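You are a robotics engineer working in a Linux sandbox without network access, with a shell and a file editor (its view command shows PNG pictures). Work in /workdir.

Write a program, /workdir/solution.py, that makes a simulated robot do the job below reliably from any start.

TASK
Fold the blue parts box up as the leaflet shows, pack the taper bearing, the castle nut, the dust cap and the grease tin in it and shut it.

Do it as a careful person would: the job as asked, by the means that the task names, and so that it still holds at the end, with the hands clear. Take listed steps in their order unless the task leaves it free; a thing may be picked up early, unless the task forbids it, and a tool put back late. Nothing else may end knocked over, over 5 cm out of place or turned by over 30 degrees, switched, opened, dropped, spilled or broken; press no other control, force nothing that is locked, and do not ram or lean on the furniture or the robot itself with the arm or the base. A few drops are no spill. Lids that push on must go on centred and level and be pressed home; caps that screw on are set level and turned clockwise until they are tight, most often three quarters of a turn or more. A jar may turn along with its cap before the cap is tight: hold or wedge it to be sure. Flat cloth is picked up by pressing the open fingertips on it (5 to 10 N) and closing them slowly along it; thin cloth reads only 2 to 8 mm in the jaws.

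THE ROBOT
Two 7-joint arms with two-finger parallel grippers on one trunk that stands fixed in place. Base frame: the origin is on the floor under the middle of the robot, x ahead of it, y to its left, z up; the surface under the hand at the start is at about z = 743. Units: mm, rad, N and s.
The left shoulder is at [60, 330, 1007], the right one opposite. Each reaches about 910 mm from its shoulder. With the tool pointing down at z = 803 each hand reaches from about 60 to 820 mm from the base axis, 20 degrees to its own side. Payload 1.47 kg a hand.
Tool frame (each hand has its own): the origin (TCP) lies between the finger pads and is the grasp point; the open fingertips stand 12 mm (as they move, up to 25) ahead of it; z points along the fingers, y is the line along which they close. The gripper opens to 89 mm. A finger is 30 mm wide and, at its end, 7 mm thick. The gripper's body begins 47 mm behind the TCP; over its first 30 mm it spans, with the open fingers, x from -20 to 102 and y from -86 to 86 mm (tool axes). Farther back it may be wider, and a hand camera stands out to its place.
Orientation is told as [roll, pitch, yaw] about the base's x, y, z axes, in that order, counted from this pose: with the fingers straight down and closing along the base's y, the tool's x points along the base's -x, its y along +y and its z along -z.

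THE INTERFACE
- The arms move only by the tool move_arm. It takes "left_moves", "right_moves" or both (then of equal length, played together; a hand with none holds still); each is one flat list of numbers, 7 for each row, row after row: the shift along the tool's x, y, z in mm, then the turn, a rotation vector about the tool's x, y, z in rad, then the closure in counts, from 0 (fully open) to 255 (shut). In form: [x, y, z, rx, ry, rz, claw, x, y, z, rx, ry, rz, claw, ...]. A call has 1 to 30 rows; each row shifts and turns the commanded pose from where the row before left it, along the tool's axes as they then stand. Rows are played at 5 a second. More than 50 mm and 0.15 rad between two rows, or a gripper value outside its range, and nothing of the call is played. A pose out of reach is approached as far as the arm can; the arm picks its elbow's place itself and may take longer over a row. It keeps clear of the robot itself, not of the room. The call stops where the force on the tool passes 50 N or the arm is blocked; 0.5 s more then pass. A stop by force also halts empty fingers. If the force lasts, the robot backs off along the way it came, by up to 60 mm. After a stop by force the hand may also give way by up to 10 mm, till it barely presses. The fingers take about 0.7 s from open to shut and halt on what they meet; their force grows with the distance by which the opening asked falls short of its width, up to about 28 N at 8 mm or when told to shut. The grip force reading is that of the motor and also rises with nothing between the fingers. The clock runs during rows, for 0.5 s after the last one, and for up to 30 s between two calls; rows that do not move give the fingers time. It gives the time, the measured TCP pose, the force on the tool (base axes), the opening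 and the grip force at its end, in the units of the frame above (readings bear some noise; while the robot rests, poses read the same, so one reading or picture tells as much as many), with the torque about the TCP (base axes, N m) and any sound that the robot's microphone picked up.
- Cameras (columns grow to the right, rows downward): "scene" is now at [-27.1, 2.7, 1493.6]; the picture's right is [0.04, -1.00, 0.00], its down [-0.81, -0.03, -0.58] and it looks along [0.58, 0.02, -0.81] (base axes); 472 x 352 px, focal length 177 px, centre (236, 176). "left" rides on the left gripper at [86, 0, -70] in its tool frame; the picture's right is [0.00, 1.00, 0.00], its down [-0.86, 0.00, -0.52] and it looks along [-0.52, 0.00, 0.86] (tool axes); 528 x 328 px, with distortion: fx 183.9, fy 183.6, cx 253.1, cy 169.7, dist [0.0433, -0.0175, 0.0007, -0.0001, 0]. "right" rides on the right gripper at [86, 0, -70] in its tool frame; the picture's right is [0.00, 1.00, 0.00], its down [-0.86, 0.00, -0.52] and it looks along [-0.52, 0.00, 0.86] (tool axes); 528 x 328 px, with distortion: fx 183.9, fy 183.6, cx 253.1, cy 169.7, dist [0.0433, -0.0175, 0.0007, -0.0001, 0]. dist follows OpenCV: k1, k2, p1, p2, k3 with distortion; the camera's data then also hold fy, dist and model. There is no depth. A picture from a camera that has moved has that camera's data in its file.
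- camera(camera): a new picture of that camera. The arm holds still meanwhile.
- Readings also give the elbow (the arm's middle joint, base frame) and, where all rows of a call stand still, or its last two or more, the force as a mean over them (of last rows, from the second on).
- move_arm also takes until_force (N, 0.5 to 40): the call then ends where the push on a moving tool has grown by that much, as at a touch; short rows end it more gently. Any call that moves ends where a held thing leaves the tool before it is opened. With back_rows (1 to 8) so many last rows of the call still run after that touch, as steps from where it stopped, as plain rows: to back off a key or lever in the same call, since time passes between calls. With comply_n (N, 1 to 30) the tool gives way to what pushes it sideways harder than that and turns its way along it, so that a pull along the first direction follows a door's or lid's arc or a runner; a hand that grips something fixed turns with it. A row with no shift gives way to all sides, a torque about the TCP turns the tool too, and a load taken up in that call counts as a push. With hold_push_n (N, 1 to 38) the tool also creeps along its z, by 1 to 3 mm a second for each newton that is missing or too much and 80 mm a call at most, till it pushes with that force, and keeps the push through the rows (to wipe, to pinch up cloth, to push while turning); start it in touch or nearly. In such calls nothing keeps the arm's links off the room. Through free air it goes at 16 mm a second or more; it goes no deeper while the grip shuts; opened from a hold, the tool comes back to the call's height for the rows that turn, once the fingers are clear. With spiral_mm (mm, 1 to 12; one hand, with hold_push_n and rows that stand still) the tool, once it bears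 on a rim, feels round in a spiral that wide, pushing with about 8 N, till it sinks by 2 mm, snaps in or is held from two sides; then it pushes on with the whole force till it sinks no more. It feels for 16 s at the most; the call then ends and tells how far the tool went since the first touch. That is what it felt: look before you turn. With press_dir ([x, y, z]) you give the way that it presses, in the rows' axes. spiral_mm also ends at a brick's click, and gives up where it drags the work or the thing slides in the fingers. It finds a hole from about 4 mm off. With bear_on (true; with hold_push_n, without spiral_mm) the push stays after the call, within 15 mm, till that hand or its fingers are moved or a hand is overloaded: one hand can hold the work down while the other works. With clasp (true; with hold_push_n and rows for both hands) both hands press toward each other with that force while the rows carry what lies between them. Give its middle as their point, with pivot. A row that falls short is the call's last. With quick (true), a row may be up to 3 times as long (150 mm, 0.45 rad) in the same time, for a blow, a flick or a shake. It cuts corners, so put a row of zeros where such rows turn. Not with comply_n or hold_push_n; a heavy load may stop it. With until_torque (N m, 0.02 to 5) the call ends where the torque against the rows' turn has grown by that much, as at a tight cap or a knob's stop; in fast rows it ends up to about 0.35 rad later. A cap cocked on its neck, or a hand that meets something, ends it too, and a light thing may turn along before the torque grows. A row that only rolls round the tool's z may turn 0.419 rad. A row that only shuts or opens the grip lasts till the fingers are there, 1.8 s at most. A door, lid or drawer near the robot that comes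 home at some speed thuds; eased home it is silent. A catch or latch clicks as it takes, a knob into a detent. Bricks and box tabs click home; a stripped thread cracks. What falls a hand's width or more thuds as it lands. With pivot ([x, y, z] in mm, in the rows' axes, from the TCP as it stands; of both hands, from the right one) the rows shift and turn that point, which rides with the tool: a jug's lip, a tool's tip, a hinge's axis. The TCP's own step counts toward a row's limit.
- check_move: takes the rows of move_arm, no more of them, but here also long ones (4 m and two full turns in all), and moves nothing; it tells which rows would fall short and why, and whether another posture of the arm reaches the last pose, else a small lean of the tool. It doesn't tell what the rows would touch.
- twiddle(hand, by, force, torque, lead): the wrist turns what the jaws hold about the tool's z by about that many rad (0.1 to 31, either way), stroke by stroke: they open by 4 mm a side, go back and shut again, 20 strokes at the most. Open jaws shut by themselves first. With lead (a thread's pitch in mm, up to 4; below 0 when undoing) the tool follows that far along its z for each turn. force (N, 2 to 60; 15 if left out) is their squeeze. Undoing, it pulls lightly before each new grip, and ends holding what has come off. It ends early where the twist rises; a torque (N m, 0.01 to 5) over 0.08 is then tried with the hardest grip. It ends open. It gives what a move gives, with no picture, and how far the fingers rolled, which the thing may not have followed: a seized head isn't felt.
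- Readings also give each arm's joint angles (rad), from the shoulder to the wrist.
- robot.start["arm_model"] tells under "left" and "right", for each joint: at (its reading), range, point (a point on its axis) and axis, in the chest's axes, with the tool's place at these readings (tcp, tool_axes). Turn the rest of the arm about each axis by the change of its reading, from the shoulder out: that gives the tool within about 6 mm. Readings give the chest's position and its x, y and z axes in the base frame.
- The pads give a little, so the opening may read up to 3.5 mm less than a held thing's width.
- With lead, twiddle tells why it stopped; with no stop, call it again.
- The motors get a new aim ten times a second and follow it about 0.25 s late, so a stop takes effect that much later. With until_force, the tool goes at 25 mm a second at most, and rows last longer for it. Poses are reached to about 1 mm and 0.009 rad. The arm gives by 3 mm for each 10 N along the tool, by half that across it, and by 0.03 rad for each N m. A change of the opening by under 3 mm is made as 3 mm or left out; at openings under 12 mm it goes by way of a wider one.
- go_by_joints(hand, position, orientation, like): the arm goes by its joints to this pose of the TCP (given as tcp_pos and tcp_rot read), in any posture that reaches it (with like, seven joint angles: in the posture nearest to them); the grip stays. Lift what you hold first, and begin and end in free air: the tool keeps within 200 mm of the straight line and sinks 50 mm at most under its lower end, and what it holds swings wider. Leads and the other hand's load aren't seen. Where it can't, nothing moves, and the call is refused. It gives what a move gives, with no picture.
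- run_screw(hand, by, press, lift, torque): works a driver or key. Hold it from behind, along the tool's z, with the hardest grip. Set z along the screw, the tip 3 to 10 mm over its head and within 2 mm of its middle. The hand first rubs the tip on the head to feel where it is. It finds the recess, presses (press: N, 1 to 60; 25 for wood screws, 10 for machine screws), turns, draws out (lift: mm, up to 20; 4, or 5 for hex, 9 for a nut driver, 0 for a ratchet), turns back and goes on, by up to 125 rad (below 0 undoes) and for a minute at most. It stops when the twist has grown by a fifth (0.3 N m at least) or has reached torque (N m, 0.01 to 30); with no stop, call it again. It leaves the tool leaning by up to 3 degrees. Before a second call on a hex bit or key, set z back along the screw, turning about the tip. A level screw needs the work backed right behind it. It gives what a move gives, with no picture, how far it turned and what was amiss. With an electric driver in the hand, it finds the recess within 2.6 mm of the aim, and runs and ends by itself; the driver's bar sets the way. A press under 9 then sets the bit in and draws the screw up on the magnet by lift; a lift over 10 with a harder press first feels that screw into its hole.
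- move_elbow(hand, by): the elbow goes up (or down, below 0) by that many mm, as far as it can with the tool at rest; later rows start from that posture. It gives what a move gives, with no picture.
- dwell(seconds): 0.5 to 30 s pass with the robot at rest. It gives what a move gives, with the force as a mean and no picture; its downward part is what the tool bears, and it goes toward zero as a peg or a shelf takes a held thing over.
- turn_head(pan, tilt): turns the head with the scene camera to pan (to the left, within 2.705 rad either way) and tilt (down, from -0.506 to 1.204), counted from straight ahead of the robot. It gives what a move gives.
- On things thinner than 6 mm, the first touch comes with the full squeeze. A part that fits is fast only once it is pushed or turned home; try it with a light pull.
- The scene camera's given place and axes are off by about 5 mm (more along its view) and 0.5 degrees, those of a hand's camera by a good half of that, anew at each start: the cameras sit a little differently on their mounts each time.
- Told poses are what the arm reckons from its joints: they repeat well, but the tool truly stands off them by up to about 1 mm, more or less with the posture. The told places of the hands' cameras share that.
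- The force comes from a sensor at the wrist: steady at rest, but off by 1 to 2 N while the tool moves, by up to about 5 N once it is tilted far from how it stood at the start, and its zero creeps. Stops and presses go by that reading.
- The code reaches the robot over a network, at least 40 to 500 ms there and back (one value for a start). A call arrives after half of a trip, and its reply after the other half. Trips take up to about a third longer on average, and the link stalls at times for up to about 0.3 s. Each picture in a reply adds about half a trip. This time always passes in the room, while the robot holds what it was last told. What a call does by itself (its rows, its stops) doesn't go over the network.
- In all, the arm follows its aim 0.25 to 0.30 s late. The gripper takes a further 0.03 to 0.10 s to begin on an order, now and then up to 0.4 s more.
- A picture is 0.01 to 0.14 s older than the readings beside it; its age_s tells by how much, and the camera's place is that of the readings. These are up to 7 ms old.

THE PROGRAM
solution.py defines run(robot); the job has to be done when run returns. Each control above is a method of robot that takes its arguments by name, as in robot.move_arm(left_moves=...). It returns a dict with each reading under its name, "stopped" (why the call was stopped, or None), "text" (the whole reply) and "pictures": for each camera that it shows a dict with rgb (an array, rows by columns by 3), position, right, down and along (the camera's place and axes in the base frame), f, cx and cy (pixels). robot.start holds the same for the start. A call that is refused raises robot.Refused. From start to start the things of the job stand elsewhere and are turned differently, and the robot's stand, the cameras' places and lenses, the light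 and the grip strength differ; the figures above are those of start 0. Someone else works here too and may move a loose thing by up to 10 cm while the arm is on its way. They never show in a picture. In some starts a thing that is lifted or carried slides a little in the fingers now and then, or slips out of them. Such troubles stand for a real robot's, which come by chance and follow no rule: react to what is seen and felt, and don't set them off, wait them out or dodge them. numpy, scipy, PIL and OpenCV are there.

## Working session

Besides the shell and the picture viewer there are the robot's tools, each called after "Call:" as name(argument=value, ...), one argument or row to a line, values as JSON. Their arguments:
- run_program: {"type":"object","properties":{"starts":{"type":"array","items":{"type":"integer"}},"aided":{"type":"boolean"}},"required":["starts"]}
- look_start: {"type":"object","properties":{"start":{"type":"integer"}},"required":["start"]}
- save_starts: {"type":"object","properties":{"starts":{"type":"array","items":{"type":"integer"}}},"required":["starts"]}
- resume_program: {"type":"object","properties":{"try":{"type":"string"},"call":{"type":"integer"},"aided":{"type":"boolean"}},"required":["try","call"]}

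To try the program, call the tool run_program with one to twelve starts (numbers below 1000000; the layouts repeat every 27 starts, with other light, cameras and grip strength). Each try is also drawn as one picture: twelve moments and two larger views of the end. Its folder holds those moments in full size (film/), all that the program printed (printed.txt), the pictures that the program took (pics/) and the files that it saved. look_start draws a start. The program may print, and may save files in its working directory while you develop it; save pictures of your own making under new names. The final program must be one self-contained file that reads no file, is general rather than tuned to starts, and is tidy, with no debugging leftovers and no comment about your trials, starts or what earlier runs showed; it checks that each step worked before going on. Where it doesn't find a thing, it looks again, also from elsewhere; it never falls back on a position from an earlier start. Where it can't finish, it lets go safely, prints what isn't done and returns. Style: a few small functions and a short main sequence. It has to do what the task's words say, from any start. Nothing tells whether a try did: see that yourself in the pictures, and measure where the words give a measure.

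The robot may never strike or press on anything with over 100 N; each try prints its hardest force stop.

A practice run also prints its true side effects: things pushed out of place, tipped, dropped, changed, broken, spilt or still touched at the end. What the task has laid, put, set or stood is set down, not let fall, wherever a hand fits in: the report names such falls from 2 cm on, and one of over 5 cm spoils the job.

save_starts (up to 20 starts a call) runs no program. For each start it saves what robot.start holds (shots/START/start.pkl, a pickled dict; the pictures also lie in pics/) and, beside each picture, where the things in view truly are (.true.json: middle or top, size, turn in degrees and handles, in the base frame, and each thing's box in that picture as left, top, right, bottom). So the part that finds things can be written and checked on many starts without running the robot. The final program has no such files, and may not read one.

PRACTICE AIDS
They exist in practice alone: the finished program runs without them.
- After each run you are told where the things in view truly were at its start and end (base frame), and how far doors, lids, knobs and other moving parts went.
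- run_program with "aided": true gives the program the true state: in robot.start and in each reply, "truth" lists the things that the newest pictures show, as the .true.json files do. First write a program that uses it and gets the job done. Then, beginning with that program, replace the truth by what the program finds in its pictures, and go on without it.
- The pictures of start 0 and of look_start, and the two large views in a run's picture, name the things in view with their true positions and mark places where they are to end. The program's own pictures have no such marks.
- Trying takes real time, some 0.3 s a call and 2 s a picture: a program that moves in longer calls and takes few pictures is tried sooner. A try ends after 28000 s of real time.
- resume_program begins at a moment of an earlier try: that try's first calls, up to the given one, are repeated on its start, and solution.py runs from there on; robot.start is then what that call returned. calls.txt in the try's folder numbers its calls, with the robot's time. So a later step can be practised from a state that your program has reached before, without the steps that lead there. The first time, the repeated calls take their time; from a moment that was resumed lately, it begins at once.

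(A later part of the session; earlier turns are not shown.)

```bash
cd /workdir; cat src/d_bot.py src/e_room.py
```

```text
# ---------------------------------------------------------------- moving

OUTWARD = {LEFT: 180, RIGHT: 0}     # bearings of a hand's camera
INWARD = {LEFT: 0, RIGHT: 180}
AHEAD = 90
OPEN = 88.9
ROUGH_HEIGHT = 743                  # of the table, until it is felt
JOINT_GIVE = vec(2, 0.85, 0.5, 1.3, 3.5, 0.9, 1) * 1e-6     # rad per N mm
WRIST_GIVE = vec(0.24, 0.24, 0.29)                          # mm per N

# A waypoint: the point between the fingertips, the tool's axes, the opening, and mm a row.
At = namedtuple("At", "tip axes gap step", defaults=(None, None, 40))


def tool(bearing, lean_u=0, lean_v=0):
    """Axes of a tool that points down, its camera at that bearing, its top leaning toward u and v."""
    return turn(vec(-lean_v, lean_u, 0), 1) @ turn(W, bearing) @ np.diag([1.0, -1, -1])


def tip_length(gap):
    return np.interp(gap, [0, 20, 40, 60, 75, 89], [24.1, 25, 23.8, 20.8, 17, 11.8])


def shoulder(side):
    return vec(60, -330 * side, 1007)


def away(side, point):
    """Bearing of a base-frame point from that shoulder; the wrist turns 170 either way from it."""
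    x, y = point[:2] - shoulder(side)[:2]
    return np.degrees(np.arctan2(y, x))


def stretch(side, at):
    """How much of its length the arm needs for a base-frame waypoint."""
    x, y, z = at.tip - 271 * at.axes[:, 2] - shoulder(side)
    return np.hypot(np.hypot(x, y) - 76, z) / 649


def spin_between(axes, turned):
    return Rotation.from_matrix(axes.T @ turned).as_rotvec()


def swung(at, centre, axis, angle):
    R = turn(axis, angle)
    return at._replace(tip=centre + R @ (at.tip - centre), axes=R @ at.axes)


class Bot:
    """The robot, moved by its fingertips in the box's frame, and what it knows of its work."""

    def __init__(self, robot):
        self.robot, self.reply = robot, robot.start
        self.state = defaultdict(float, yaw=-90, z=ROUGH_HEIGHT)
        self.aims = {side: (*self.tcp(side), self.gap(side)) for side in HAND}
        self.on_table = self.off_stand = None
        self.clicks = 0

    def call(self, control, **arguments):
        self.reply = getattr(self.robot, control)(**arguments)
        self.clicks += self.reply["text"].count("click")

    def reading(self, side, name):
        return np.array(self.reply[f"{HAND[side]}_{name}"], float)

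    def gap(self, side):
        return float(self.reading(side, "opening"))

    def tcp(self, side):
        axes = Rotation.from_euler("xyz", self.reading(side, "tcp_rot")).as_matrix() @ tool(180)
        return self.reading(side, "tcp_pos"), axes

    def local(self, point):
        R, t = box_frame(self.state)
        return R.T @ (point - t)

    def from_base(self, at):
        return at._replace(tip=self.local(at.tip), axes=box_frame(self.state)[0].T @ at.axes)

    def tip(self, side):
        position, axes = self.tcp(side)
        return self.local(position + axes[:, 2] * tip_length(self.gap(side)))

    def aim(self, side):
        position, axes, gap = self.aims[side]
        return self.from_base(At(position + axes[:, 2] * tip_length(gap), axes, gap))

    def pose_of(self, at):
        """The TCP's position and axes in the base frame, and the opening."""
        R, t = box_frame(self.state)
        return R @ (at.tip - at.axes[:, 2] * tip_length(at.gap)) + t, R @ at.axes, at.gap

    def force(self, side):
        return box_frame(self.state)[0].T @ self.reading(side, "ft_force")

    def give(self, side, push):
        """How far beyond a contact the aim has to lie for the fingertip to push with that force."""
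        arm = self.robot.start["arm_model"][HAND[side]]
        R, t, points, axes = box_frame(self.state)[0].T, np.zeros(3), [], []
        for point, axis, by in zip(arm["point"], arm["axis"], self.reading(side, "joint angles") - arm["at"]):
            points.append(R @ point + t)
            axes.append(R @ axis)
            R = R @ turn(axis, np.degrees(by))
            t = points[-1] - R @ point
        jacobian = np.cross(axes, R @ (arm["tcp"] + 24 * np.array(arm["tool_axes"][2])) + t - points)
        return jacobian.T @ (JOINT_GIVE * (jacobian @ push)) + WRIST_GIVE * push

    def in_steps(self, side, path):
        """The path with one full waypoint for each row."""
        steps = [self.aim(side)]
        for at in path:
            last = steps[-1]
            spin = np.zeros(3) if at.axes is None else spin_between(last.axes, at.axes)
            widening = 0 if at.gap is None else at.gap - last.gap
            n = 1 + int(max(np.linalg.norm(at.tip - last.tip) / at.step, np.linalg.norm(spin) / 0.14) - 1e-6)
            steps += [At(last.tip + share * (at.tip - last.tip), last.axes @ turn(spin, np.degrees(share)),
                         last.gap + share * widening, at.step) for share in np.arange(1, n + 1) / n]
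        return steps[1:]

    def rows(self, side, steps):
        """The numbers for move_arm; the aim goes on to the last of these steps."""
        numbers = []
        for at in steps:
            position, axes, _ = self.aims[side]
            goal, turned, gap = self.aims[side] = self.pose_of(at)
            numbers += [*axes.T @ (goal - position), *spin_between(axes, turned), 255 * np.clip(1 - gap / OPEN, 0, 1)]
        return list(map(float, numbers))

    def move(self, paths, **options):
        """Plays a path for each hand named; tells whether they ran to their ends.

        It goes on where a thing leaves the fingers, since card does so at each light touch."""
        steps = {side: self.in_steps(side, path) for side, path in paths.items()}
        length = max(map(len, steps.values()))
        steps = {side: own + own[-1:] * (length - len(own)) for side, own in steps.items()}
        moves = {f"{HAND[side]}_moves": self.rows(side, own[:30]) for side, own in steps.items()}
        self.call("move_arm", **moves, **options)
        stopped, text = self.reply["stopped"], self.reply["text"]
        for side in paths:
            if "out of reach" in text and not stopped:
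                if np.linalg.norm(self.tcp(side)[0] - self.aims[side][0]) > 40:
                    raise Failed("a hand could not reach its place")
            elif stopped or np.linalg.norm(self.force(side)) < 2:
                self.settle(side, 1 if stopped else 0.3)
        if stopped and "passed its limit" in stopped:
            raise Failed("a hand ran into something")
        if stopped and "left the tool" not in stopped:
            return False
        row = re.search(r"stopped in row (\d+)", text)
        played = max(1, int(row[1])) if row else 30
        return played >= length or self.move({side: own[played:] for side, own in steps.items()}, **options)

    def settle(self, side, share):
        """Draws the reckoned aim toward the measured pose."""
        (position, axes, gap), (true_position, true_axes) = self.aims[side], self.tcp(side)
        turned = axes @ turn(spin_between(axes, true_axes), np.degrees(share))
        self.aims[side] = position + share * (true_position - position), turned, gap

    def go(self, side, *path, **options):
        return self.move({side: path}, **options)

    def touch(self, side, tip, force=3, step=1.5):
        """Creeps toward that point; tells whether the hand met something."""
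        return not self.go(side, At(tip, step=step), until_force=force)

    def grip(self, side, gap=0):
        self.go(side, At(self.aim(side).tip, gap=gap))
        return self.gap(side)

    def rise(self, side, height, gap=None):
        """Goes up to that height, drawing toward the shoulder where the arm would be too short."""
        (R, t), at = box_frame(self.state), self.aim(side)
        top = At(R @ at.tip + t + max(0, height - at.tip[2]) * W, R @ at.axes, gap, 25)
        excess = 750 * max(0, stretch(side, top) - 0.95) * vec(*cos_sin(away(side, top.tip)), 0)
        self.go(side, self.from_base(top._replace(tip=top.tip - excess)))

    def wait(self, seconds):
        self.call("dwell", seconds=seconds)

    def jump(self, side, at):
        """Goes through free air by the joints, to the posture with the elbow up."""
        position, axes, gap = self.pose_of(at._replace(gap=self.aim(side).gap))
        bearing = np.radians(away(side, position))
        roll = (side * (bearing - np.arctan2(-axes[1, 0], -axes[0, 0]))) % (2 * np.pi) - np.pi
        self.call("go_by_joints", hand=HAND[side], position=position.tolist(),
                  orientation=Rotation.from_matrix(axes @ tool(180)).as_euler("xyz").tolist(),
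                  like=vec(side * bearing, 0, 0, 1.7, 0, 1.2, np.clip(roll, -3, 3)).tolist())
        self.aims[side] = position, axes, gap

    def pictures(self, *names):
        return [dict(self.robot.camera(camera=name)["pictures"][name], name=name) for name in names]


def retried(step):
    """Runs a step until it tells that it worked, three times at the most."""
    @wraps(step)
    def run_step(bot, *args):
        if not any(step(bot, *args) for _ in range(3)):
            raise Failed(f"could not {step.__name__.replace('_', ' ')}")
    return run_step


# ---------------------------------------------------------------- looking

def mounts(*names):
    """By about how much these cameras may sit off their told places (mm) and axes (degrees)."""
    return {(name, i): (6 if name == "scene" else 3) / (1 if i < 3 else 10) for name in names for i in range(6)}


def rest(bot, *sides):
    """Takes empty hands up and to their own sides, from where their cameras see the box."""
    for side in sides:
        bot.rise(side, 150)
        bot.jump(side, At(vec(190 * side, -30, 190), tool(OUTWARD[side], 10 * side)))
    bot.move({side: [At(bot.aim(side).tip, gap=OPEN)] for side in sides})


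def survey(bot, attempt=0):
    """Pictures of the whole table, with the arms aside; each attempt looks from another place."""
    x, y, bearing = [(430, 470, 90), (500, 330, 125), (370, 560, 115)][attempt]
    mapped = bot.off_stand is not None
    for side in HAND:
        bot.rise(side, 200 if mapped else 300, OPEN)
        bot.jump(side, bot.from_base(At(vec(x, -y * side, 1030), tool(-bearing * side, 0, -8 * side))))
    return bot.pictures("scene", "left", "right")


def fit_box(views, state, folds):
    """Fits the box's place and these folds, if enough of its outline is found, and tells so."""
    guess = state.copy()
    for _ in range(2):
        for name, expected in folds.items():
            angles = sorted(range(min(expected, 0), 121, 6), key=lambda angle: abs(angle - expected))
            guess |= search(views, guess, [{name: angle} for angle in [expected] + angles])
        follow(views, guess)
    changes, fitting = refine(views, guess, dict(x=6, y=6, yaw=3) | dict.fromkeys(folds, 4))
    if fitting > 30:
        state |= guess | changes
    return fitting > 30


def look(bot, folds=None):
    """Finds the box again. Folds are given as expected and returned as seen."""
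    folds = folds or {}
    bot.state.update(folds)
    views = bot.pictures("left", "right")
    if not (fit_box(views, bot.state, folds) or fit_box(views + bot.pictures("scene"), bot.state, folds)):
        raise Failed("lost sight of the box")
    return [bot.state[name] for name in folds]


def touch_blank(bot, side, point, spin=0):
    """Sets the shut fingertips down on the flat blank, with the wrist ready to turn by spin."""
    R, t = box_frame(bot.state)
    axes = tool(away(side, R @ point + t) - bot.state["yaw"] - spin / 2)
    bot.go(side, At(point + 110 * W, axes, 0), At(point + 25 * W, step=20))
    if not bot.touch(side, point - 20 * W):
        raise Failed("felt no table")


def find_box(bot):
    """Finds the blank, feels the table's height on it and maps the table."""
    bot.call("turn_head", pan=0, tilt=0.95)
    if not any(find_blank(survey(bot, attempt), bot.state) for attempt in range(3)):
        raise Failed("found no blue blank")
    side = LEFT if middle_of(bot.state)[1] > 0 else RIGHT
    touch_blank(bot, side, MIDDLE)
    bot.state["z"] += bot.tip(side)[2] - CARD
    views = survey(bot)
    views += survey(bot, 1)[1:]
    if not find_blank(views, bot.state):
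        raise Failed("lost sight of the blank")
    bot.state.update(refine(views, bot.state, dict(x=10, y=10, yaw=4) | mounts("scene", "left", "right"))[0])
    bot.on_table, bot.off_stand = map_table(views, bot.state)


@retried
def calibrate_cameras(bot):
    """Finds how the hand cameras sit on their mounts, from views of the blank all round."""
    before, views = middle_of(bot.state), []
    for side in HAND:
        for bearing in (OUTWARD[side], AHEAD, INWARD[side]):
            bot.go(side, At(vec(45 * side, -10, 130), tool(bearing), OPEN))
            views += bot.pictures(HAND[side])
        bot.go(side, At(vec(120 * side, -20, 160), tool(AHEAD)))
        rest(bot, side)
    look(bot)
    if np.linalg.norm(middle_of(bot.state) - before) > 8:
        return False
    bot.state.update(refine(views, bot.state, dict(x=6, y=6, yaw=3) | mounts("left", "right"))[0])
    return True


# ---------------------------------------------------------------- handling the parts

REACH = np.min([distances(shoulder(side)) for side in HAND], 0)     # of each cell, from the nearer shoulder


def folded(bot):
    return bot.state["front"] > 45


def loose_parts(bot, count):
    """Where the parts lie that are not in the box; looks from more places till that many are seen."""
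    views = []
    for attempt in range(3):
        views += survey(bot, attempt)[bool(attempt):]
        fit_box(views, bot.state, {})
        tray = covered([(110, -75), (110, 75)], bot.state) & folded(bot)
        parts = find_parts(views, bot.state, (bot.on_table > 5) & (bot.off_stand > 15) & (REACH < 920) & ~tray)
        if len(parts) >= count:
            break
    if not parts:
        raise Failed("did not find all the parts")
    return in_listed_order(views, bot.state, parts[:count])


def inside_hand(at, points):
    """How many of these points the open hand would run into on its way to a waypoint."""
    x, y, z = ((points - at.tip) @ at.axes).T
    return np.sum((abs(y) < np.interp(z, [-60, 0], [98, 55])) & (x > -35) & (x < np.where(z < -45, 125, 25)))


def plan_grasp(bot, part, others):
    """The hand, and its base-frame waypoint, that takes a part with the most room and the least lean."""
    def cost(side, bearing, lean):
        at = waypoint(side, bearing, lean)
        x, y, z = at.axes.T
        body = [part + a * x + b * y - 70 * z for a, b in ((110, 45), (110, -45), (0, 90), (0, -90))]
        crowding = sum(max(0, 50 - np.linalg.norm(part + b * y - other)) for b in (-46, 46) for other in others)
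        crowding += 10 * inside_hand(at, box) ** 0.5 + (15 - value_at(bot.off_stand, body)).clip(0).sum()
        awkward = lean / 2 + abs(bearing) / 30 + 20 * (side * bot.local(part)[0] < 0) * folded(bot)
        return crowding + awkward + 5 * stretch(side, at) + 900 * max(0, stretch(side, at) - 0.94)

    def waypoint(side, bearing, lean):
        return At(part + 5 * W, turn(W, away(side, part) + bearing) @ tool(0, -lean))

    placed = place_panels(bot.state)
    box = np.vstack([border(border([(u, v, 0) for u, v in outline])) @ placed[name][0].T + placed[name][1]
                     for name, (_, _, _, outline) in PANELS.items()])
    best = min(product(HAND, range(-105, 106, 15), range(0, 41, 5)), key=lambda choice: cost(*choice))
    return best[0], waypoint(*best)


def pick_up(bot, part, others):
    """Takes a part after a close look and lifts it a little; returns the hand, or None if it missed."""
    side, grasp = plan_grasp(bot, part, others)
    at = bot.from_base(grasp)
    back, unwound = -at.axes[:, 2], tool(away(side, part) - bot.state["yaw"])
    bot.go(side, At(bot.aim(side).tip, unwound), At(at.tip + 170 * back, at.axes, OPEN), At(at.tip + 90 * back))
    seen = find_parts(bot.pictures(HAND[side]), bot.state, distances(part) < 30)
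    if not seen:
        return None
    slant = back * (-1, -1, 0)      # a leaning finger grips with its lower corner
    tip = bot.local(seen[0]) + 15 * slant + (5 + 11 * np.linalg.norm(slant)) * W
    bot.go(side, At(tip + 32 * W, gap=76, step=20))
    if bot.touch(side, tip, 5, 4) and bot.tip(side)[2] > tip[2] + 4:
        return None
    bot.grip(side)
    bot.go(side, At(tip + 27 * W, step=9))
    return side if holds_part(bot, side) else None


def holds_part(bot, side):
    return bot.aim(side).gap == 0 and 20 < bot.gap(side) < 60


def lower_part(bot, side):
    """Lowers the held part till it stands; returns the height of the fingertips."""
    bot.touch(side, bot.aim(side).tip * (1, 1, 0), 4, 3)
    return bot.tip(side)[2]


def release_part(bot, side):
    tip, gap = bot.aim(side).tip, max(bot.gap(side), 30) + 9
    bot.go(side, *[At(tip + W, gap=gap)] * 3, At(tip + 65 * W, step=15))


def park(bot, side, part, others, taken):
    """Sets the part just lifted down on the nearest free place that is easy to reach."""
    free = ~grown(taken, 50) & (bot.on_table > 60) & (bot.off_stand > 125)
    free &= (abs(distances(shoulder(side)) - 470) < 170) & (side * (bot.state["y"] - CELLS[..., 1]) > 0)
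    for other in others:
        free &= distances(other) > 90
    place = vec(*CELLS[free][distances(part)[free].argmin()], part[2]) if free.any() else part
    axes = turn(W, away(side, place) - away(side, part)) @ bot.aim(side).axes
    bot.go(side, At(bot.local(place) + bot.aim(side).tip * W, axes, step=20))
    lower_part(bot, side)
    release_part(bot, side)


# ---------------------------------------------------------------- making room

WORK_AREA = [(120, -195), (195, -100), (195, 420)]   # the blank, and the hands around it
OPPOSITE_FLAPS = [((-132, 0), (132, 0)), ((0, -142), (0, 266)), ((-128, -95), (120, 200)), ((128, -95), (-120, 200))]


def best_place(bot, start, front):
    """The handiest place to which the box slides clear of the stand, with table under it out to v = front."""
    origins, best = CELLS[80:220:2, 220:460:3].reshape(-1, 1, 2), []
    x, y = origins[:, 0].T
    for yaw in range(-120, -59, 3):
        turned, spin = dict(x=0, y=0, yaw=yaw), (yaw - start["yaw"] + 180) % 360 - 180
        lack = (15 - value_at(bot.on_table, origins + laid([(50, front)], turned)).min(1)).clip(0)
        for share in (0.25, 0.5, 0.75, 1):
            outline = border(laid(BLANK, placed_at(middle_of(start), start["yaw"] + share * spin)))
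            outline = outline + share * (origins + middle_of(turned) - middle_of(start))
            lack = lack + (5 + 20 * share - value_at(bot.off_stand, outline).min(1)).clip(0)
        lack += (25 - value_at(bot.off_stand, origins + border(laid([(320, 120)], turned))).min(1)).clip(0)
        cost = ((x - 510) / 40) ** 2 + (y / 60) ** 2 + ((yaw + 90) / 10) ** 2 + 5 * lack
        best.append((cost.min(), x[cost.argmin()], y[cost.argmin()], yaw))
    return dict(zip(("x", "y", "yaw"), min(best)[1:]))


def way_to(start, goal):
    """Places of the box from start to goal."""
    spin = (goal["yaw"] - start["yaw"] + 180) % 360 - 180
    shift = middle_of(goal) - middle_of(start)
    shares = np.linspace(0, 1, 1 + int(max(abs(spin) / 3, np.linalg.norm(shift) / 8)))
    return [placed_at(middle_of(start) + share * shift, start["yaw"] + share * spin) for share in shares]


def slide(bot, holds, way):
    """Takes the box along these places with the hands at these waypoints on it."""
    frames = [box_frame(bot.state | place) for place in way]
    bot.move({side: [bot.from_base(At(R @ at.tip + t, R @ at.axes)) for R, t in frames]
              for side, at in holds.items()})
    bot.state.update(way[-1])


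def drag_points(bot, way):
    """Points on two opposite flaps at which the hands stay apart, in reach and clear of the stand."""
    def cost(points):
        total = 0
        for R, t in (box_frame(bot.state | place) for place in (way[0], way[-1])):
            for side, point in points.items():
                at = At(R @ point + t, tool(away(side, R @ point + t)))
                total += side * (at.tip - R @ MIDDLE - t)[1] / np.linalg.norm(point - MIDDLE)
                total += 30 * max(0, abs(stretch(side, at) - 0.65) - 0.3)
                total += max(0, 1 - value_at(bot.off_stand, at.tip + 70 * at.axes[:, 0]) / 50) * 3
        return total

    return min(({LEFT: vec(*a, 0), RIGHT: vec(*b, 0)} for pair in OPPOSITE_FLAPS for a, b in (pair, pair[::-1])),
               key=cost)


def drag(bot, way):
    """Slides the flat blank under the fingertips of both hands."""
    for side, point in drag_points(bot, way).items():
        touch_blank(bot, side, point, way[-1]["yaw"] - way[0]["yaw"])
    holds = {side: At(bot.aim(side).tip + bot.give(side, -5 * W), bot.aim(side).axes) for side in HAND}
    slide(bot, holds, way[:1] + way)
    bot.move({side: [At(at.tip + 40 * W, step=10)] for side, at in holds.items()})


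def clear_away(bot, taken):
    """Parks the parts that lie in these cells or are hard to reach."""
    awkward = grown(taken, 35) | (REACH > 660) | (bot.off_stand < 100)
    for _ in range(10):
        part, *others = sorted(loose_parts(bot, len(PARTS)), key=lambda at: (not value_at(awkward, at), at[0]))
        if not value_at(awkward, part):
            return
        side = pick_up(bot, part, others)
        if side:
            park(bot, side, part, others, taken)
    raise Failed("could not move the parts out of the way")


def make_room(bot):
    """Moves the parts aside and slides the blank to where both hands can work on it."""
    goal = best_place(bot, bot.state, -185)
    later = way_to(goal, best_place(bot, goal, -100))
    clear_away(bot, grown(covered(BLANK, *way_to(bot.state, goal)), 10) | covered(WORK_AREA, *later))
    for _ in range(8):
        way = way_to(bot.state, goal)[:19]
        if len(way) < 2:
            break
        drag(bot, way)
        fit_box(survey(bot, 1), bot.state, {})
    if len(way_to(bot.state, goal)) > 3:
        raise Failed("could not slide the blank into place")
    rest(bot, LEFT, RIGHT)
    calibrate_cameras(bot)
```

```bash
cd /workdir; cat src/f_fold.py
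```

```text
# ---------------------------------------------------------------- folding the tray

HOLD = 36       # N with which a hand pins the floor down
SET_TIME = 5    # s for which a fold is held beyond its angle, as the card springs back by 40 %


def hold(bot, side, u, v, lean=0):
    """Pins the floor to the table with the shut fingertips."""
    axes = tool(AHEAD, lean * side)
    bot.go(side, At(vec(u, v, 70), axes, 0), At(vec(u, v, 10), step=12))
    if not bot.touch(side, vec(u, v, -5)):
        raise Failed("felt no floor")
    press = axes.T @ bot.give(side, -W)
    bot.go(side, *[bot.aim(side)] * 7, hold_push_n=HOLD, bear_on=True, press_dir=list(press / np.linalg.norm(press)))


def unhold(bot, side):
    bot.go(side, At(bot.aim(side).tip + bot.give(side, HOLD * W) + 6 * W, step=8))
    bot.settle(side, 1)
    bot.rise(side, 70)


def pry(bot, side, crease, out, length, bearing, top, push, lift):
    """Bends a flat flap up by the friction of a finger pad on its edge; tells whether the pad held."""
    start = crease + (length - 22) * out
    bot.go(side, At(start + 60 * W, tool(bearing, *5 * out[:2]), 60), At(start + 10 * W, step=12))
    bot.touch(side, start)
    level = max(bot.tip(side)[2], 3) * W
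    if level[2] > 6.5 or not bot.touch(side, start - 22 * out + level - 0.5 * W, 6, 1):
        return False
    edge = bot.tip(side) * (1, 1, 0) + level

    def at(angle):
        c, s = cos_sin(angle)
        along, across = c * out + s * W, c * W - s * out
        give = bot.give(side, lift * min(1, angle / 20) * across - push * along) * (1, 1, min(1, angle / 12))
        return At(edge + length * (along - out) + give)

    bot.go(side, At(edge - 1.5 * W), At(at(0).tip - 1.5 * W, step=2))
    bot.go(side, *map(at, range(0, top + 1, 3)))
    pressed, end = bot.force(side), bot.aim(side).tip
    bot.go(side, At(end + 12 * out, step=3), At(end + 45 * out, step=8))
    return np.linalg.norm(pressed - bot.force(side)) > 4


@retried
def fold_side(bot, side):
    """Pries a side wall off the table, then pushes it over until it stays upright."""
    out, crease = side * U, side * HALF_U * U

    def at(angle):
        c, s = cos_sin(angle)
        if angle <= 90:
            return At(crease + (9 + WALL * c + 1.5 * s) * out + max(2.5, WALL * s - 5 * c - 12.5) * W)
        give = bot.give(side, np.interp(angle, [135, 147], [4, 22]) * (c * W - s * out))
        return At(crease + (7 + 33 * c + 1.5 * s) * out + (1.5 + 33 * s - 1.5 * c) * W + give)

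    if bot.state["side", side] > 18 or pry(bot, side, crease, out, WALL, AHEAD, top=54, push=14, lift=4.5):
        bot.go(side, *[At(crease + 62 * out + 60 * W, tool(AHEAD), 0)] * 3, At(crease + 56 * out + 3 * W, step=12))
        bot.go(side, *map(at, range(15, 136, 6)), *map(at, range(138, 157, 2)))
        bot.wait(SET_TIME)
        bot.go(side, *map(at, range(152, 74, -7)))
    bot.rise(side, 110, OPEN)
    return look(bot, {("side", side): 82, ("ear", side, FRONT): -41, ("ear", side, BACK): -41})[0] > 65


@retried
def fold_ear(bot, side, end):
    """Pushes an ear round its upright crease until it stays square to its side wall."""
    def at(angle):
        c, s = cos_sin(angle)
        along, behind = end * c * V - side * s * U, side * c * U + end * s * V
        corner = (3 * behind).clip(-1, 1) * (12, 15, 0)     # of the finger, which touches the ear
        return At(vec(side * HALF_U, end * EAR_V, np.interp(angle, [-10, 30], [22, 8]))
                  + (36 + corner @ along) * along + (abs(behind) @ (12, 15, 0) + 1.5) * behind)

    bot.go(side, At(at(-60).tip + 50 * W, tool(AHEAD), 0), At(at(-60).tip, step=12), *map(at, range(-50, 151, 10)))
    bot.wait(SET_TIME)
    bot.go(side, *map(at, range(140, 69, -10)), At(at(70).tip + 55 * W), At(vec(150 * side, 30 * end, 100), gap=OPEN))
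    bot.state["side", side] = 89
    return look(bot, {("ear", side, end): 83})[0] > 62


def raise_front(bot):
    """Lifts the three strips of the front wall together and curls the inner one in over the ears."""
    def arc(radius, dv, dw, angles):
        return [(dv - HALF_V - radius * c, dw + 1.5 + radius * s) for c, s in map(cos_sin, angles)]

    def path(points, step):
        return [At(vec(25, v, w), tool(OUTWARD[RIGHT], 8), 0, step) for v, w in points]

    bot.go(RIGHT, *path([(-180, 70)] * 3, 30), *path([(-180, 5)], 12))
    bot.go(RIGHT, *path(arc(80, -12, -22, np.linspace(18, 65, 12)) + arc(68, -10, -5, np.linspace(65, 90, 6))
                        + arc(66, -8, 0, np.linspace(95, 110, 6)), 6))
    bot.go(RIGHT, *path([(-45, 60), (-42, 55), (-36, 50), (-28, 44), (-28, 34), (-29, 20), (-30, 12), (-33, 7),
                         (-37, 5), (-41, 4), (-45, 3)], 3))
    bot.wait(SET_TIME)
    bot.go(RIGHT, *path([(-30, 12)], 4), *path([(-28, 100)], 25))


def is_wall(gap):
    return 7 < gap < 12.5


def lock_front(bot):
    """Squeezes the doubled front wall flat and presses its tabs home in the floor."""
    def at(v, w, gap, lean=0, step=4):
        c, s = cos_sin(lean)
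        return At(vec(20, v + c * gap / 2, w + s * gap / 2), tool(OUTWARD[RIGHT], 0, -lean), gap, step)

    bot.go(RIGHT, at(-115, 90, 86, 25, 30), at(-115, 60, 86, 25, 15), at(-112, 22, 86, 25, 10))
    bot.go(RIGHT, at(-90, 31, 86, 25), *[at(-72, 35, gap, 25) for gap in (86, 78, 70, 62, 54, 46, 40)],
           at(-74, 36, 40, 10), at(-75, 32, 40), at(-75, 22, 36), at(-75, 14, 32), at(-75, 8, 28), at(-75, 6, 24))
    for v, w, gap in ((-74, 7, 18), (-74, 9, 12), (-68, 11, 0), (-68, 14, 0), (-68, 16, 0), (-68, 8, 0)):
        bot.go(RIGHT, at(v, w, gap))
    flat = is_wall(bot.grip(RIGHT))
    bot.go(RIGHT, *[at(-88, 6, 40)] * 3, at(-88, 70, 40, step=15))
    if flat:
        bot.go(RIGHT, *[at(-68, 60, 0, step=10)] * 4, at(-68, 52, 0))
        bot.touch(RIGHT, vec(20, -68, 38), 4, 2)
        top = bot.tip(RIGHT)
        bot.go(RIGHT, *[At(top + bot.give(RIGHT, -36 * W), step=2)] * 3, At(top, step=5), At(top + 25 * W))
    return flat


@retried
def fold_front_wall(bot):
    """It has worked when the wall stands upright, feels flat and its tabs have clicked."""
    if bot.state["front"] < 35:
        if bot.state["front"] + bot.state["rim"] > 18 or pry(
                bot, RIGHT, vec(25, -117, 0), -V, 46, OUTWARD[RIGHT], top=75, push=13, lift=6):
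            raise_front(bot)
        bot.rise(RIGHT, 120, OPEN)
        if look(bot, dict(front=52, rim=57, inner=34))[0] < 35:
            return False
    flat = lock_front(bot)
    bot.rise(RIGHT, 130, OPEN)
    bot.state.update({("ear", side, FRONT): 90 for side in HAND}, rim=90, inner=90)
    return look(bot, dict(front=90))[0] > 78 and flat and bot.clicks > 0


@retried
def take_wall(bot, side, u=62, lean=0):
    """Holds the tray by its front wall."""
    place = vec(u * side, -EAR_V, 12)
    bot.go(side, At(place + 65 * W, tool(OUTWARD[side], lean * side), 40))
    if not bot.touch(side, place, 10, 5) and is_wall(bot.grip(side)):
        return bot.go(side, At(place - 2 * W))
    leave_wall(bot, side)
    look(bot)
    return False


def leave_wall(bot, side):
    tip = bot.tip(side)
    bot.go(side, *[At(tip, gap=40)] * 3, At(tip + 70 * W, step=20), At(tip + vec(90 * side, 0, 120)))


def fold_tray(bot):
    """The leaflet's steps 2 to 5: sides, front ears, front wall and inner wall."""
    hold(bot, LEFT, -60, 0)
    look(bot)
    fold_side(bot, RIGHT)
    unhold(bot, LEFT)
    bot.go(LEFT, At(vec(-150, 0, 90)))
    hold(bot, RIGHT, 60, 0)
    look(bot)
    fold_side(bot, LEFT)
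    fold_ear(bot, LEFT, FRONT)
    unhold(bot, RIGHT)
    bot.go(RIGHT, At(vec(150, -30, 100)))
    hold(bot, LEFT, -55, 25, lean=15)
    look(bot)
    fold_ear(bot, RIGHT, FRONT)
    fold_front_wall(bot)
    unhold(bot, LEFT)
    rest(bot, LEFT, RIGHT)


def fold_back_ears(bot):
    """Step 6, after drawing the tray nearer to the robot."""
    look(bot)
    take_wall(bot, RIGHT)
    slide(bot, {RIGHT: bot.aim(RIGHT)}, way_to(bot.state, best_place(bot, bot.state, -100)))
    look(bot)
    if not is_wall(bot.gap(RIGHT)):
        leave_wall(bot, RIGHT)
        take_wall(bot, RIGHT)
    fold_ear(bot, LEFT, BACK)
    leave_wall(bot, RIGHT)
    take_wall(bot, LEFT)
    look(bot)
    fold_ear(bot, RIGHT, BACK)
    bot.state.update({("ear", side, BACK): 86 for side in HAND})


# ---------------------------------------------------------------- folding the lid

BACK_CREASE = vec(0, HALF_V, CARD / 2)
UPRIGHT_V = 73                      # where the lid stands while its flaps are folded
OPEN_LID = dict(back=43, lid=0)     # how it lies after that


def on_back(u, length, angle):
    """A point on the back wall and the lid beyond it, raised by that angle."""
    c, s = cos_sin(angle)
    return BACK_CREASE + vec(u, length * c, length * s)


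def wing_grip(side):
    return At(vec(124 * side, UPRIGHT_V, 131), tool(INWARD[side], 30 * side))


def holds_card(bot, side):
    return 1.5 < bot.gap(side) < 6


def check_card(bot, side, what):
    if not holds_card(bot, side):
        raise Failed(f"missed {what}")


def reach_in(bot, side, at, what):
    """Comes in along the fingers and pinches the card."""
    bot.jump(side, At(at.tip - 100 * at.axes[:, 2], at.axes))
    bot.go(side, *[At(at.tip - 75 * at.axes[:, 2], gap=50)] * 2, At(at.tip, step=12))
    bot.grip(side)
    check_card(bot, side, what)


def draw_out(bot, side, gap=22):
    at = bot.aim(side)
    bot.go(side, *[At(at.tip, gap=gap)] * 4, At(at.tip - 60 * at.axes[:, 2], step=12))


def raise_lid(bot):
    """Step 7. The left hand tips the tray, so that a right finger gets under the lid and stands it up."""
    def under(angle):
        return on_back(130, 125, angle) - vec(0, 43, 40 * cos_sin(angle)[0])

    wall, pivot = bot.aim(LEFT), vec(0, -73, 0)
    bot.go(RIGHT, At(vec(185, 135, 100), wing_grip(RIGHT).axes, 88))
    bot.go(LEFT, *[swung(wall, pivot, U, angle) for angle in np.linspace(0, 17, 10)])
    bot.go(RIGHT, At(vec(170, 135, 36), step=12), At(vec(130, 135, 36), step=6))
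    bot.move({LEFT: [swung(wall, pivot, U, angle) for angle in np.linspace(17, -1, 12)],
              RIGHT: [At(tip) for tip in np.linspace(vec(130, 135, 36), under(45), 12)]})
    bot.go(RIGHT, *[At(under(angle)) for angle in np.linspace(45, 100, 14)])
    bot.wait(3)
    bot.go(RIGHT, *[At(wing_grip(RIGHT).tip - 0.47 * gap * V, gap=gap) for gap in (75, 62, 44, 26, 13, 0, 0, 0)])
    check_card(bot, RIGHT, "the lid")
    bot.state["back"] = 89


def crease_wing(bot, side, tight):
    """Squeezes a wing against the lid, down to that opening; returns the angle to which it springs back."""
    def astride(u, behind, gap, up=0, step=40):
        return At(vec(u * side, UPRIGHT_V + behind - gap / 2, 128 + up), tool(INWARD[side], 45 * side), gap, step)

    bot.go(side, astride(170, 8, 26, 70), astride(165, 8, 26, 25), astride(140, 8, 26))
    if bot.go(side, astride(95, 8, 26, step=4), astride(80, 5, 26, step=4), until_force=10):
        bot.go(side, *[astride(80, 1.5, gap) for gap in (25, 21, 17, tight, tight)])
        bot.wait(SET_TIME)
        bot.go(side, *[astride(80, 3, gap) for gap in (22, 32, 42, 52, 52)])
    bot.go(side, astride(135, 3, 52, 20, 10), astride(170, 3, 52, 70),
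           At(vec(150 * side, 50, 215), tool(INWARD[side]), OPEN))
    return look(bot, {("wing", side): 95, "back": 81, "lid": 8})[0]


def fold_wing(bot, side):
    """Turns the pinched wing in as far as the hand can follow, then creases it till it stays square."""
    def turned(angles):
        return [swung(wing_grip(side), vec(WING_U * side, UPRIGHT_V, 0), -side * W, angle) for angle in angles]

    bot.go(side, *turned(np.linspace(0, 105, 16)))
    bot.wait(3)
    bot.go(side, *turned(np.linspace(105, 60, 7)))
    check_card(bot, side, "a wing")
    draw_out(bot, side)
    if not any(crease_wing(bot, side, tight) > least for tight, least in ((13, 90), (12, 87), (11, 84))):
        raise Failed("could not crease a wing")
    bot.go(side, At(vec(190 * side, -30, 200)))
    bot.jump(side, At(vec(190 * side, -60, 170), tool(OUTWARD[side], 20 * side)))


def fold_tuck(bot):
    """Slides the right hand up from the lid to the tuck and bends that while laying the lid back."""
    grip, tip = At(on_back(45, 188, 89), tool(OUTWARD[RIGHT], 0, 1)), bot.aim(RIGHT).tip

    def at(lid, tuck):
        return swung(swung(grip, on_back(0, WALL + LID, 89), U, tuck), BACK_CREASE, U, lid - 89)

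    bot.go(RIGHT, *[At(tip - gap / 2 * V, gap=gap) for gap in (4, 8, 14, 14)])
    bot.go(RIGHT, At(grip.tip - 6 * V, grip.axes, step=6),
           *[At(grip.tip - gap / 2 * V, gap=gap) for gap in (8, 0, 0, 0)])
    check_card(bot, RIGHT, "the tuck")
    bot.go(RIGHT, *[at(89 - 39 * share, 90 * share) for share in np.linspace(0, 1, 20)])
    bot.wait(3)
    bot.go(RIGHT, *[at(50, tuck) for tuck in np.linspace(90, 52, 7)])
    check_card(bot, RIGHT, "the tuck")
    bot.state["tuck"] = 49
    draw_out(bot, RIGHT)


def fold_lid_flaps(bot):
    """Step 8: one hand holds the lid upright while the other folds a wing; then the tuck."""
    def take_top(side):
        reach_in(bot, side, At(vec(55 * side, UPRIGHT_V, 166), tool(OUTWARD[side], 20 * side)), "the lid")

    leave_wall(bot, LEFT)
    look(bot)
    bot.go(LEFT, At(vec(-160, -30, 260)))
    take_top(LEFT)
    fold_wing(bot, RIGHT)
    bot.go(RIGHT, At(vec(160, -30, 260)))
    take_top(RIGHT)
    draw_out(bot, LEFT, 30)
    bot.go(LEFT, At(vec(-180, 60, 250)))
    reach_in(bot, LEFT, wing_grip(LEFT), "the left wing")
    fold_wing(bot, LEFT)
    take_wall(bot, LEFT, 70, 15)
    fold_tuck(bot)
    leave_wall(bot, LEFT)
    bot.go(RIGHT, At(bot.aim(RIGHT).tip + vec(120, -60, 10)))
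    rest(bot, LEFT, RIGHT)
    look(bot, OPEN_LID)


# ---------------------------------------------------------------- packing and shutting

OVER_WALL = 52      # the lift that takes a part over a wall
PLACES = [vec(45 * side, v, 0) for v in (33, -25) for side in HAND]
SPARE_PLACE = 4 * V     # for the last part, if one that slipped lies across two places


def free_places(bot):
    """The places in the tray at which the hand cameras see no part."""
    def is_free(place):
        cam = views[np.sign(place[0])]
        spot = place * (1.25, 1, 1) + np.mgrid[-24:25:3, -12:13:3, 12:13].T.reshape(1, -1, 3)
        return np.mean(sample(blueness(cam["rgb"]), project(cam, bot.state, spot @ R.T + t)) > 0.15) > 0.87

    bot.move({side: [At(vec(70 * side, -10, 170), tool(OUTWARD[side], 5 * side), OPEN)] for side in HAND})
    look(bot)
    R, t = box_frame(bot.state)
    views = dict(zip(HAND, bot.pictures(*HAND.values())))
    return list(filter(is_free, PLACES))


def put_in(bot, side, place):
    """Carries the held part low to a side wall, feels how it hangs, lifts it over and feels for the floor."""
    (u, _, w), axes = bot.aim(side)[:2]
    ahead = turn(W, AHEAD - np.degrees(np.arctan2(axes[1, 0], axes[0, 0]))) @ axes
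    beside = 180 * np.sign(u) * U
    bot.go(side, At(vec(u, 0, w), step=25), At(beside + w * W, ahead, step=25))
    hang = lower_part(bot, side) if holds_part(bot, side) else w
    bot.go(side, *[At(point + (hang + OVER_WALL) * W, step=20) for point in (beside, beside, place)])
    held = holds_part(bot, side)
    if held:
        look(bot)
        for shift, lift in ((0, 0), (-5, 8), (5, 8), (-9, 8), (0, 8)):
            bot.go(side, At(place + vec(0, shift, bot.aim(side).tip[2] + lift)))
            if lower_part(bot, side) < hang + 11:
                break
        release_part(bot, side)
    bot.go(side, At(vec(130 * side, -20, 130)))
    return held


def pack(bot):
    """Packs the parts in turn. One that lies close to the box, or needs a leaning hand, is parked first."""
    places, loose = PLACES, len(PARTS)
    for _ in range(14):
        part, *others = loose_parts(bot, loose)
        side = pick_up(bot, part, others)
        if side and (abs(bot.tip(side)[0]) < 215 or bot.aim(side).axes[2, 2] > -0.98):
            park(bot, side, part, others, covered([(195, -500), (195, 500)], bot.state))
        elif side:
            held = put_in(bot, side, max(places, key=lambda place: side * place[0], default=SPARE_PLACE))
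            before, places = places, free_places(bot)
            loose -= len(places) < len(before) if before else held
        if not loose:
            return
    raise Failed("could not get all the parts into the box")


def on_lid(angle, length):
    """A point on the outside of the lid while that stands open by this angle over the upright back wall."""
    c, s = cos_sin(angle)
    return vec(25, HALF_V - length * c + 1.5 * s, 1.5 + WALL + length * s + 1.5 * c)


def rear_finger(point, lean, gap, step=6):
    """The waypoint that puts the right hand's rear fingertip there."""
    c, s = cos_sin(lean)
    return At(point - gap / 2 * vec(0, c, s), tool(OUTWARD[RIGHT], 0, -lean), gap, step)


def both_fingers(rear, front):
    _, dv, dw = rear - front
    return rear_finger(rear, np.degrees(np.arctan2(dw, dv)), np.hypot(dv, dw), 3)


def pull_lid_over(bot):
    """Hooks a right finger behind the lid and draws it over, with a left finger as a stop in front."""
    def hook(angle):
        behind, lean = np.interp(angle, [43, 70], [12, 2]), np.interp(angle, [43, 70], [12, 3])
        return rear_finger(on_back(25, WALL + LID + 1.5, angle) + vec(0, behind, -13), lean, 60)

    def lower(angles):
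        path = [rear_finger(on_lid(angle, np.interp(angle, [20, 60, 90], [104, 100, 118])), 0, 66) for angle in angles]
        return bot.go(RIGHT, *path, until_force=15)

    start = bot.state["back"] + 0.75 * bot.state["lid"]
    bot.go(LEFT, At(vec(-70, -100, 100), tool(OUTWARD[LEFT], -30, -15), 0), At(vec(-15, -92, 34), step=12),
           At(vec(-15, -82, 34), step=4))
    tip, axes = hook(start)[:2]
    bot.go(RIGHT, At(tip + vec(40, -90, 80), axes, 60), At(tip + 62 * W), At(tip + 12 * V, step=12))
    bot.go(RIGHT, *map(hook, np.linspace(start, 85, 14)))
    free = lower(np.linspace(90, 45, 11))
    bot.go(LEFT, At(vec(-160, -110, 70)), At(vec(-170, 30, 110), tool(OUTWARD[LEFT], -30, 8), OPEN))
    return free and lower(np.linspace(45, 21, 11))


def tuck_in(bot, opening):
    """Bends the tuck in behind the front wall and presses the lid home, with a left finger as a stop behind."""
    def pinch(lid, tuck, back):
        c, s = cos_sin(tuck - lid)
        on_tuck = on_lid(lid, LID) - vec(0, 23 * c + 1.5 * s + 0.5, 23 * s - 1.5 * c + 1.4)
        return both_fingers(on_lid(lid, 101) + back * V, on_tuck + back * V)

    def press(lid, lean=0, gap=70):
        return rear_finger(on_lid(lid, 101) + 6 * V, lean, gap, 3)

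    bot.go(LEFT, At(vec(-160, 105, 70), tool(OUTWARD[LEFT], -30, 8), 0), At(vec(-20, 105, 60)),
           At(vec(-15, 100, 22), step=10), At(vec(-15, 84, 22), step=4))
    bending = np.linspace((opening, 45, 0), (opening - 2, 101, 6), 14)
    if bot.go(RIGHT, *[pinch(*stage) for stage in bending], pinch(11.5, 104, 6), until_force=12):
        bot.go(RIGHT, *[press(*stage) for stage in np.linspace((11.5, 25, 41), (9, 0, 70), 6)])
        if bot.go(RIGHT, press(-1.5), until_force=8):
            bot.wait(2 * SET_TIME)
    bot.go(LEFT, At(vec(-15, 100, 30), step=8), At(vec(-170, 100, 70)))
    bot.go(RIGHT, At(bot.aim(RIGHT).tip + 50 * W, gap=70, step=3))


def lid_opening(bot, back, lid, tuck=49):
    """By how much the lid is seen to stand open, given the folds that are expected."""
    bot.state["tuck"] = tuck
    return 180 - sum(look(bot, dict(back=back, lid=lid)))


@retried
def shut_lid(bot):
    """Step 9: the lid goes over and its tuck behind the front wall; it has to stay down by itself."""
    rest(bot, LEFT, RIGHT)
    opening = lid_opening(bot, **OPEN_LID)
    if opening < 21:
        bot.go(RIGHT, rear_finger(on_lid(opening, 101) + 30 * W, 0, 66, 25))
        tuck_in(bot, max(opening, 14))
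    elif pull_lid_over(bot):
        look(bot, dict(back=90, lid=69))
        tuck_in(bot, 21)
    rest(bot, LEFT, RIGHT)
    bot.wait(SET_TIME)
    return lid_opening(bot, back=87, lid=96, tuck=84) < 3


# ---------------------------------------------------------------- the job

def let_go(bot):
    """Lays the lid back or sets a part down, if the hands hold one, and lifts them clear."""
    lay_back = {side: [swung(bot.aim(side), BACK_CREASE, U, -angle) for angle in range(0, 41, 4)]
                for side in HAND if holds_card(bot, side) and bot.tip(side)[1] < 90}
    try:
        if lay_back:
            bot.move(lay_back, until_force=10)
        for side in HAND:
            if holds_part(bot, side):
                lower_part(bot, side)
                release_part(bot, side)
            draw_out(bot, side, max(bot.gap(side), 25))
            bot.rise(side, 230)
    except (Failed, bot.robot.Refused) as error:
        print(f"The hands may not be clear: {error}.")


def run(robot):
    bot = Bot(robot)
    steps = [find_box, make_room, fold_tray, fold_back_ears, raise_lid, fold_lid_flaps, pack, shut_lid]
    for done, step in enumerate(steps):
        try:
            step(bot)
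        except (Failed, robot.Refused) as error:
            print(f"Stopped: {error}. Not done:", ", ".join(step.__name__.replace("_", " ") for step in steps[done:]))
            return let_go(bot)
    print("The box is folded, packed and shut.")
```

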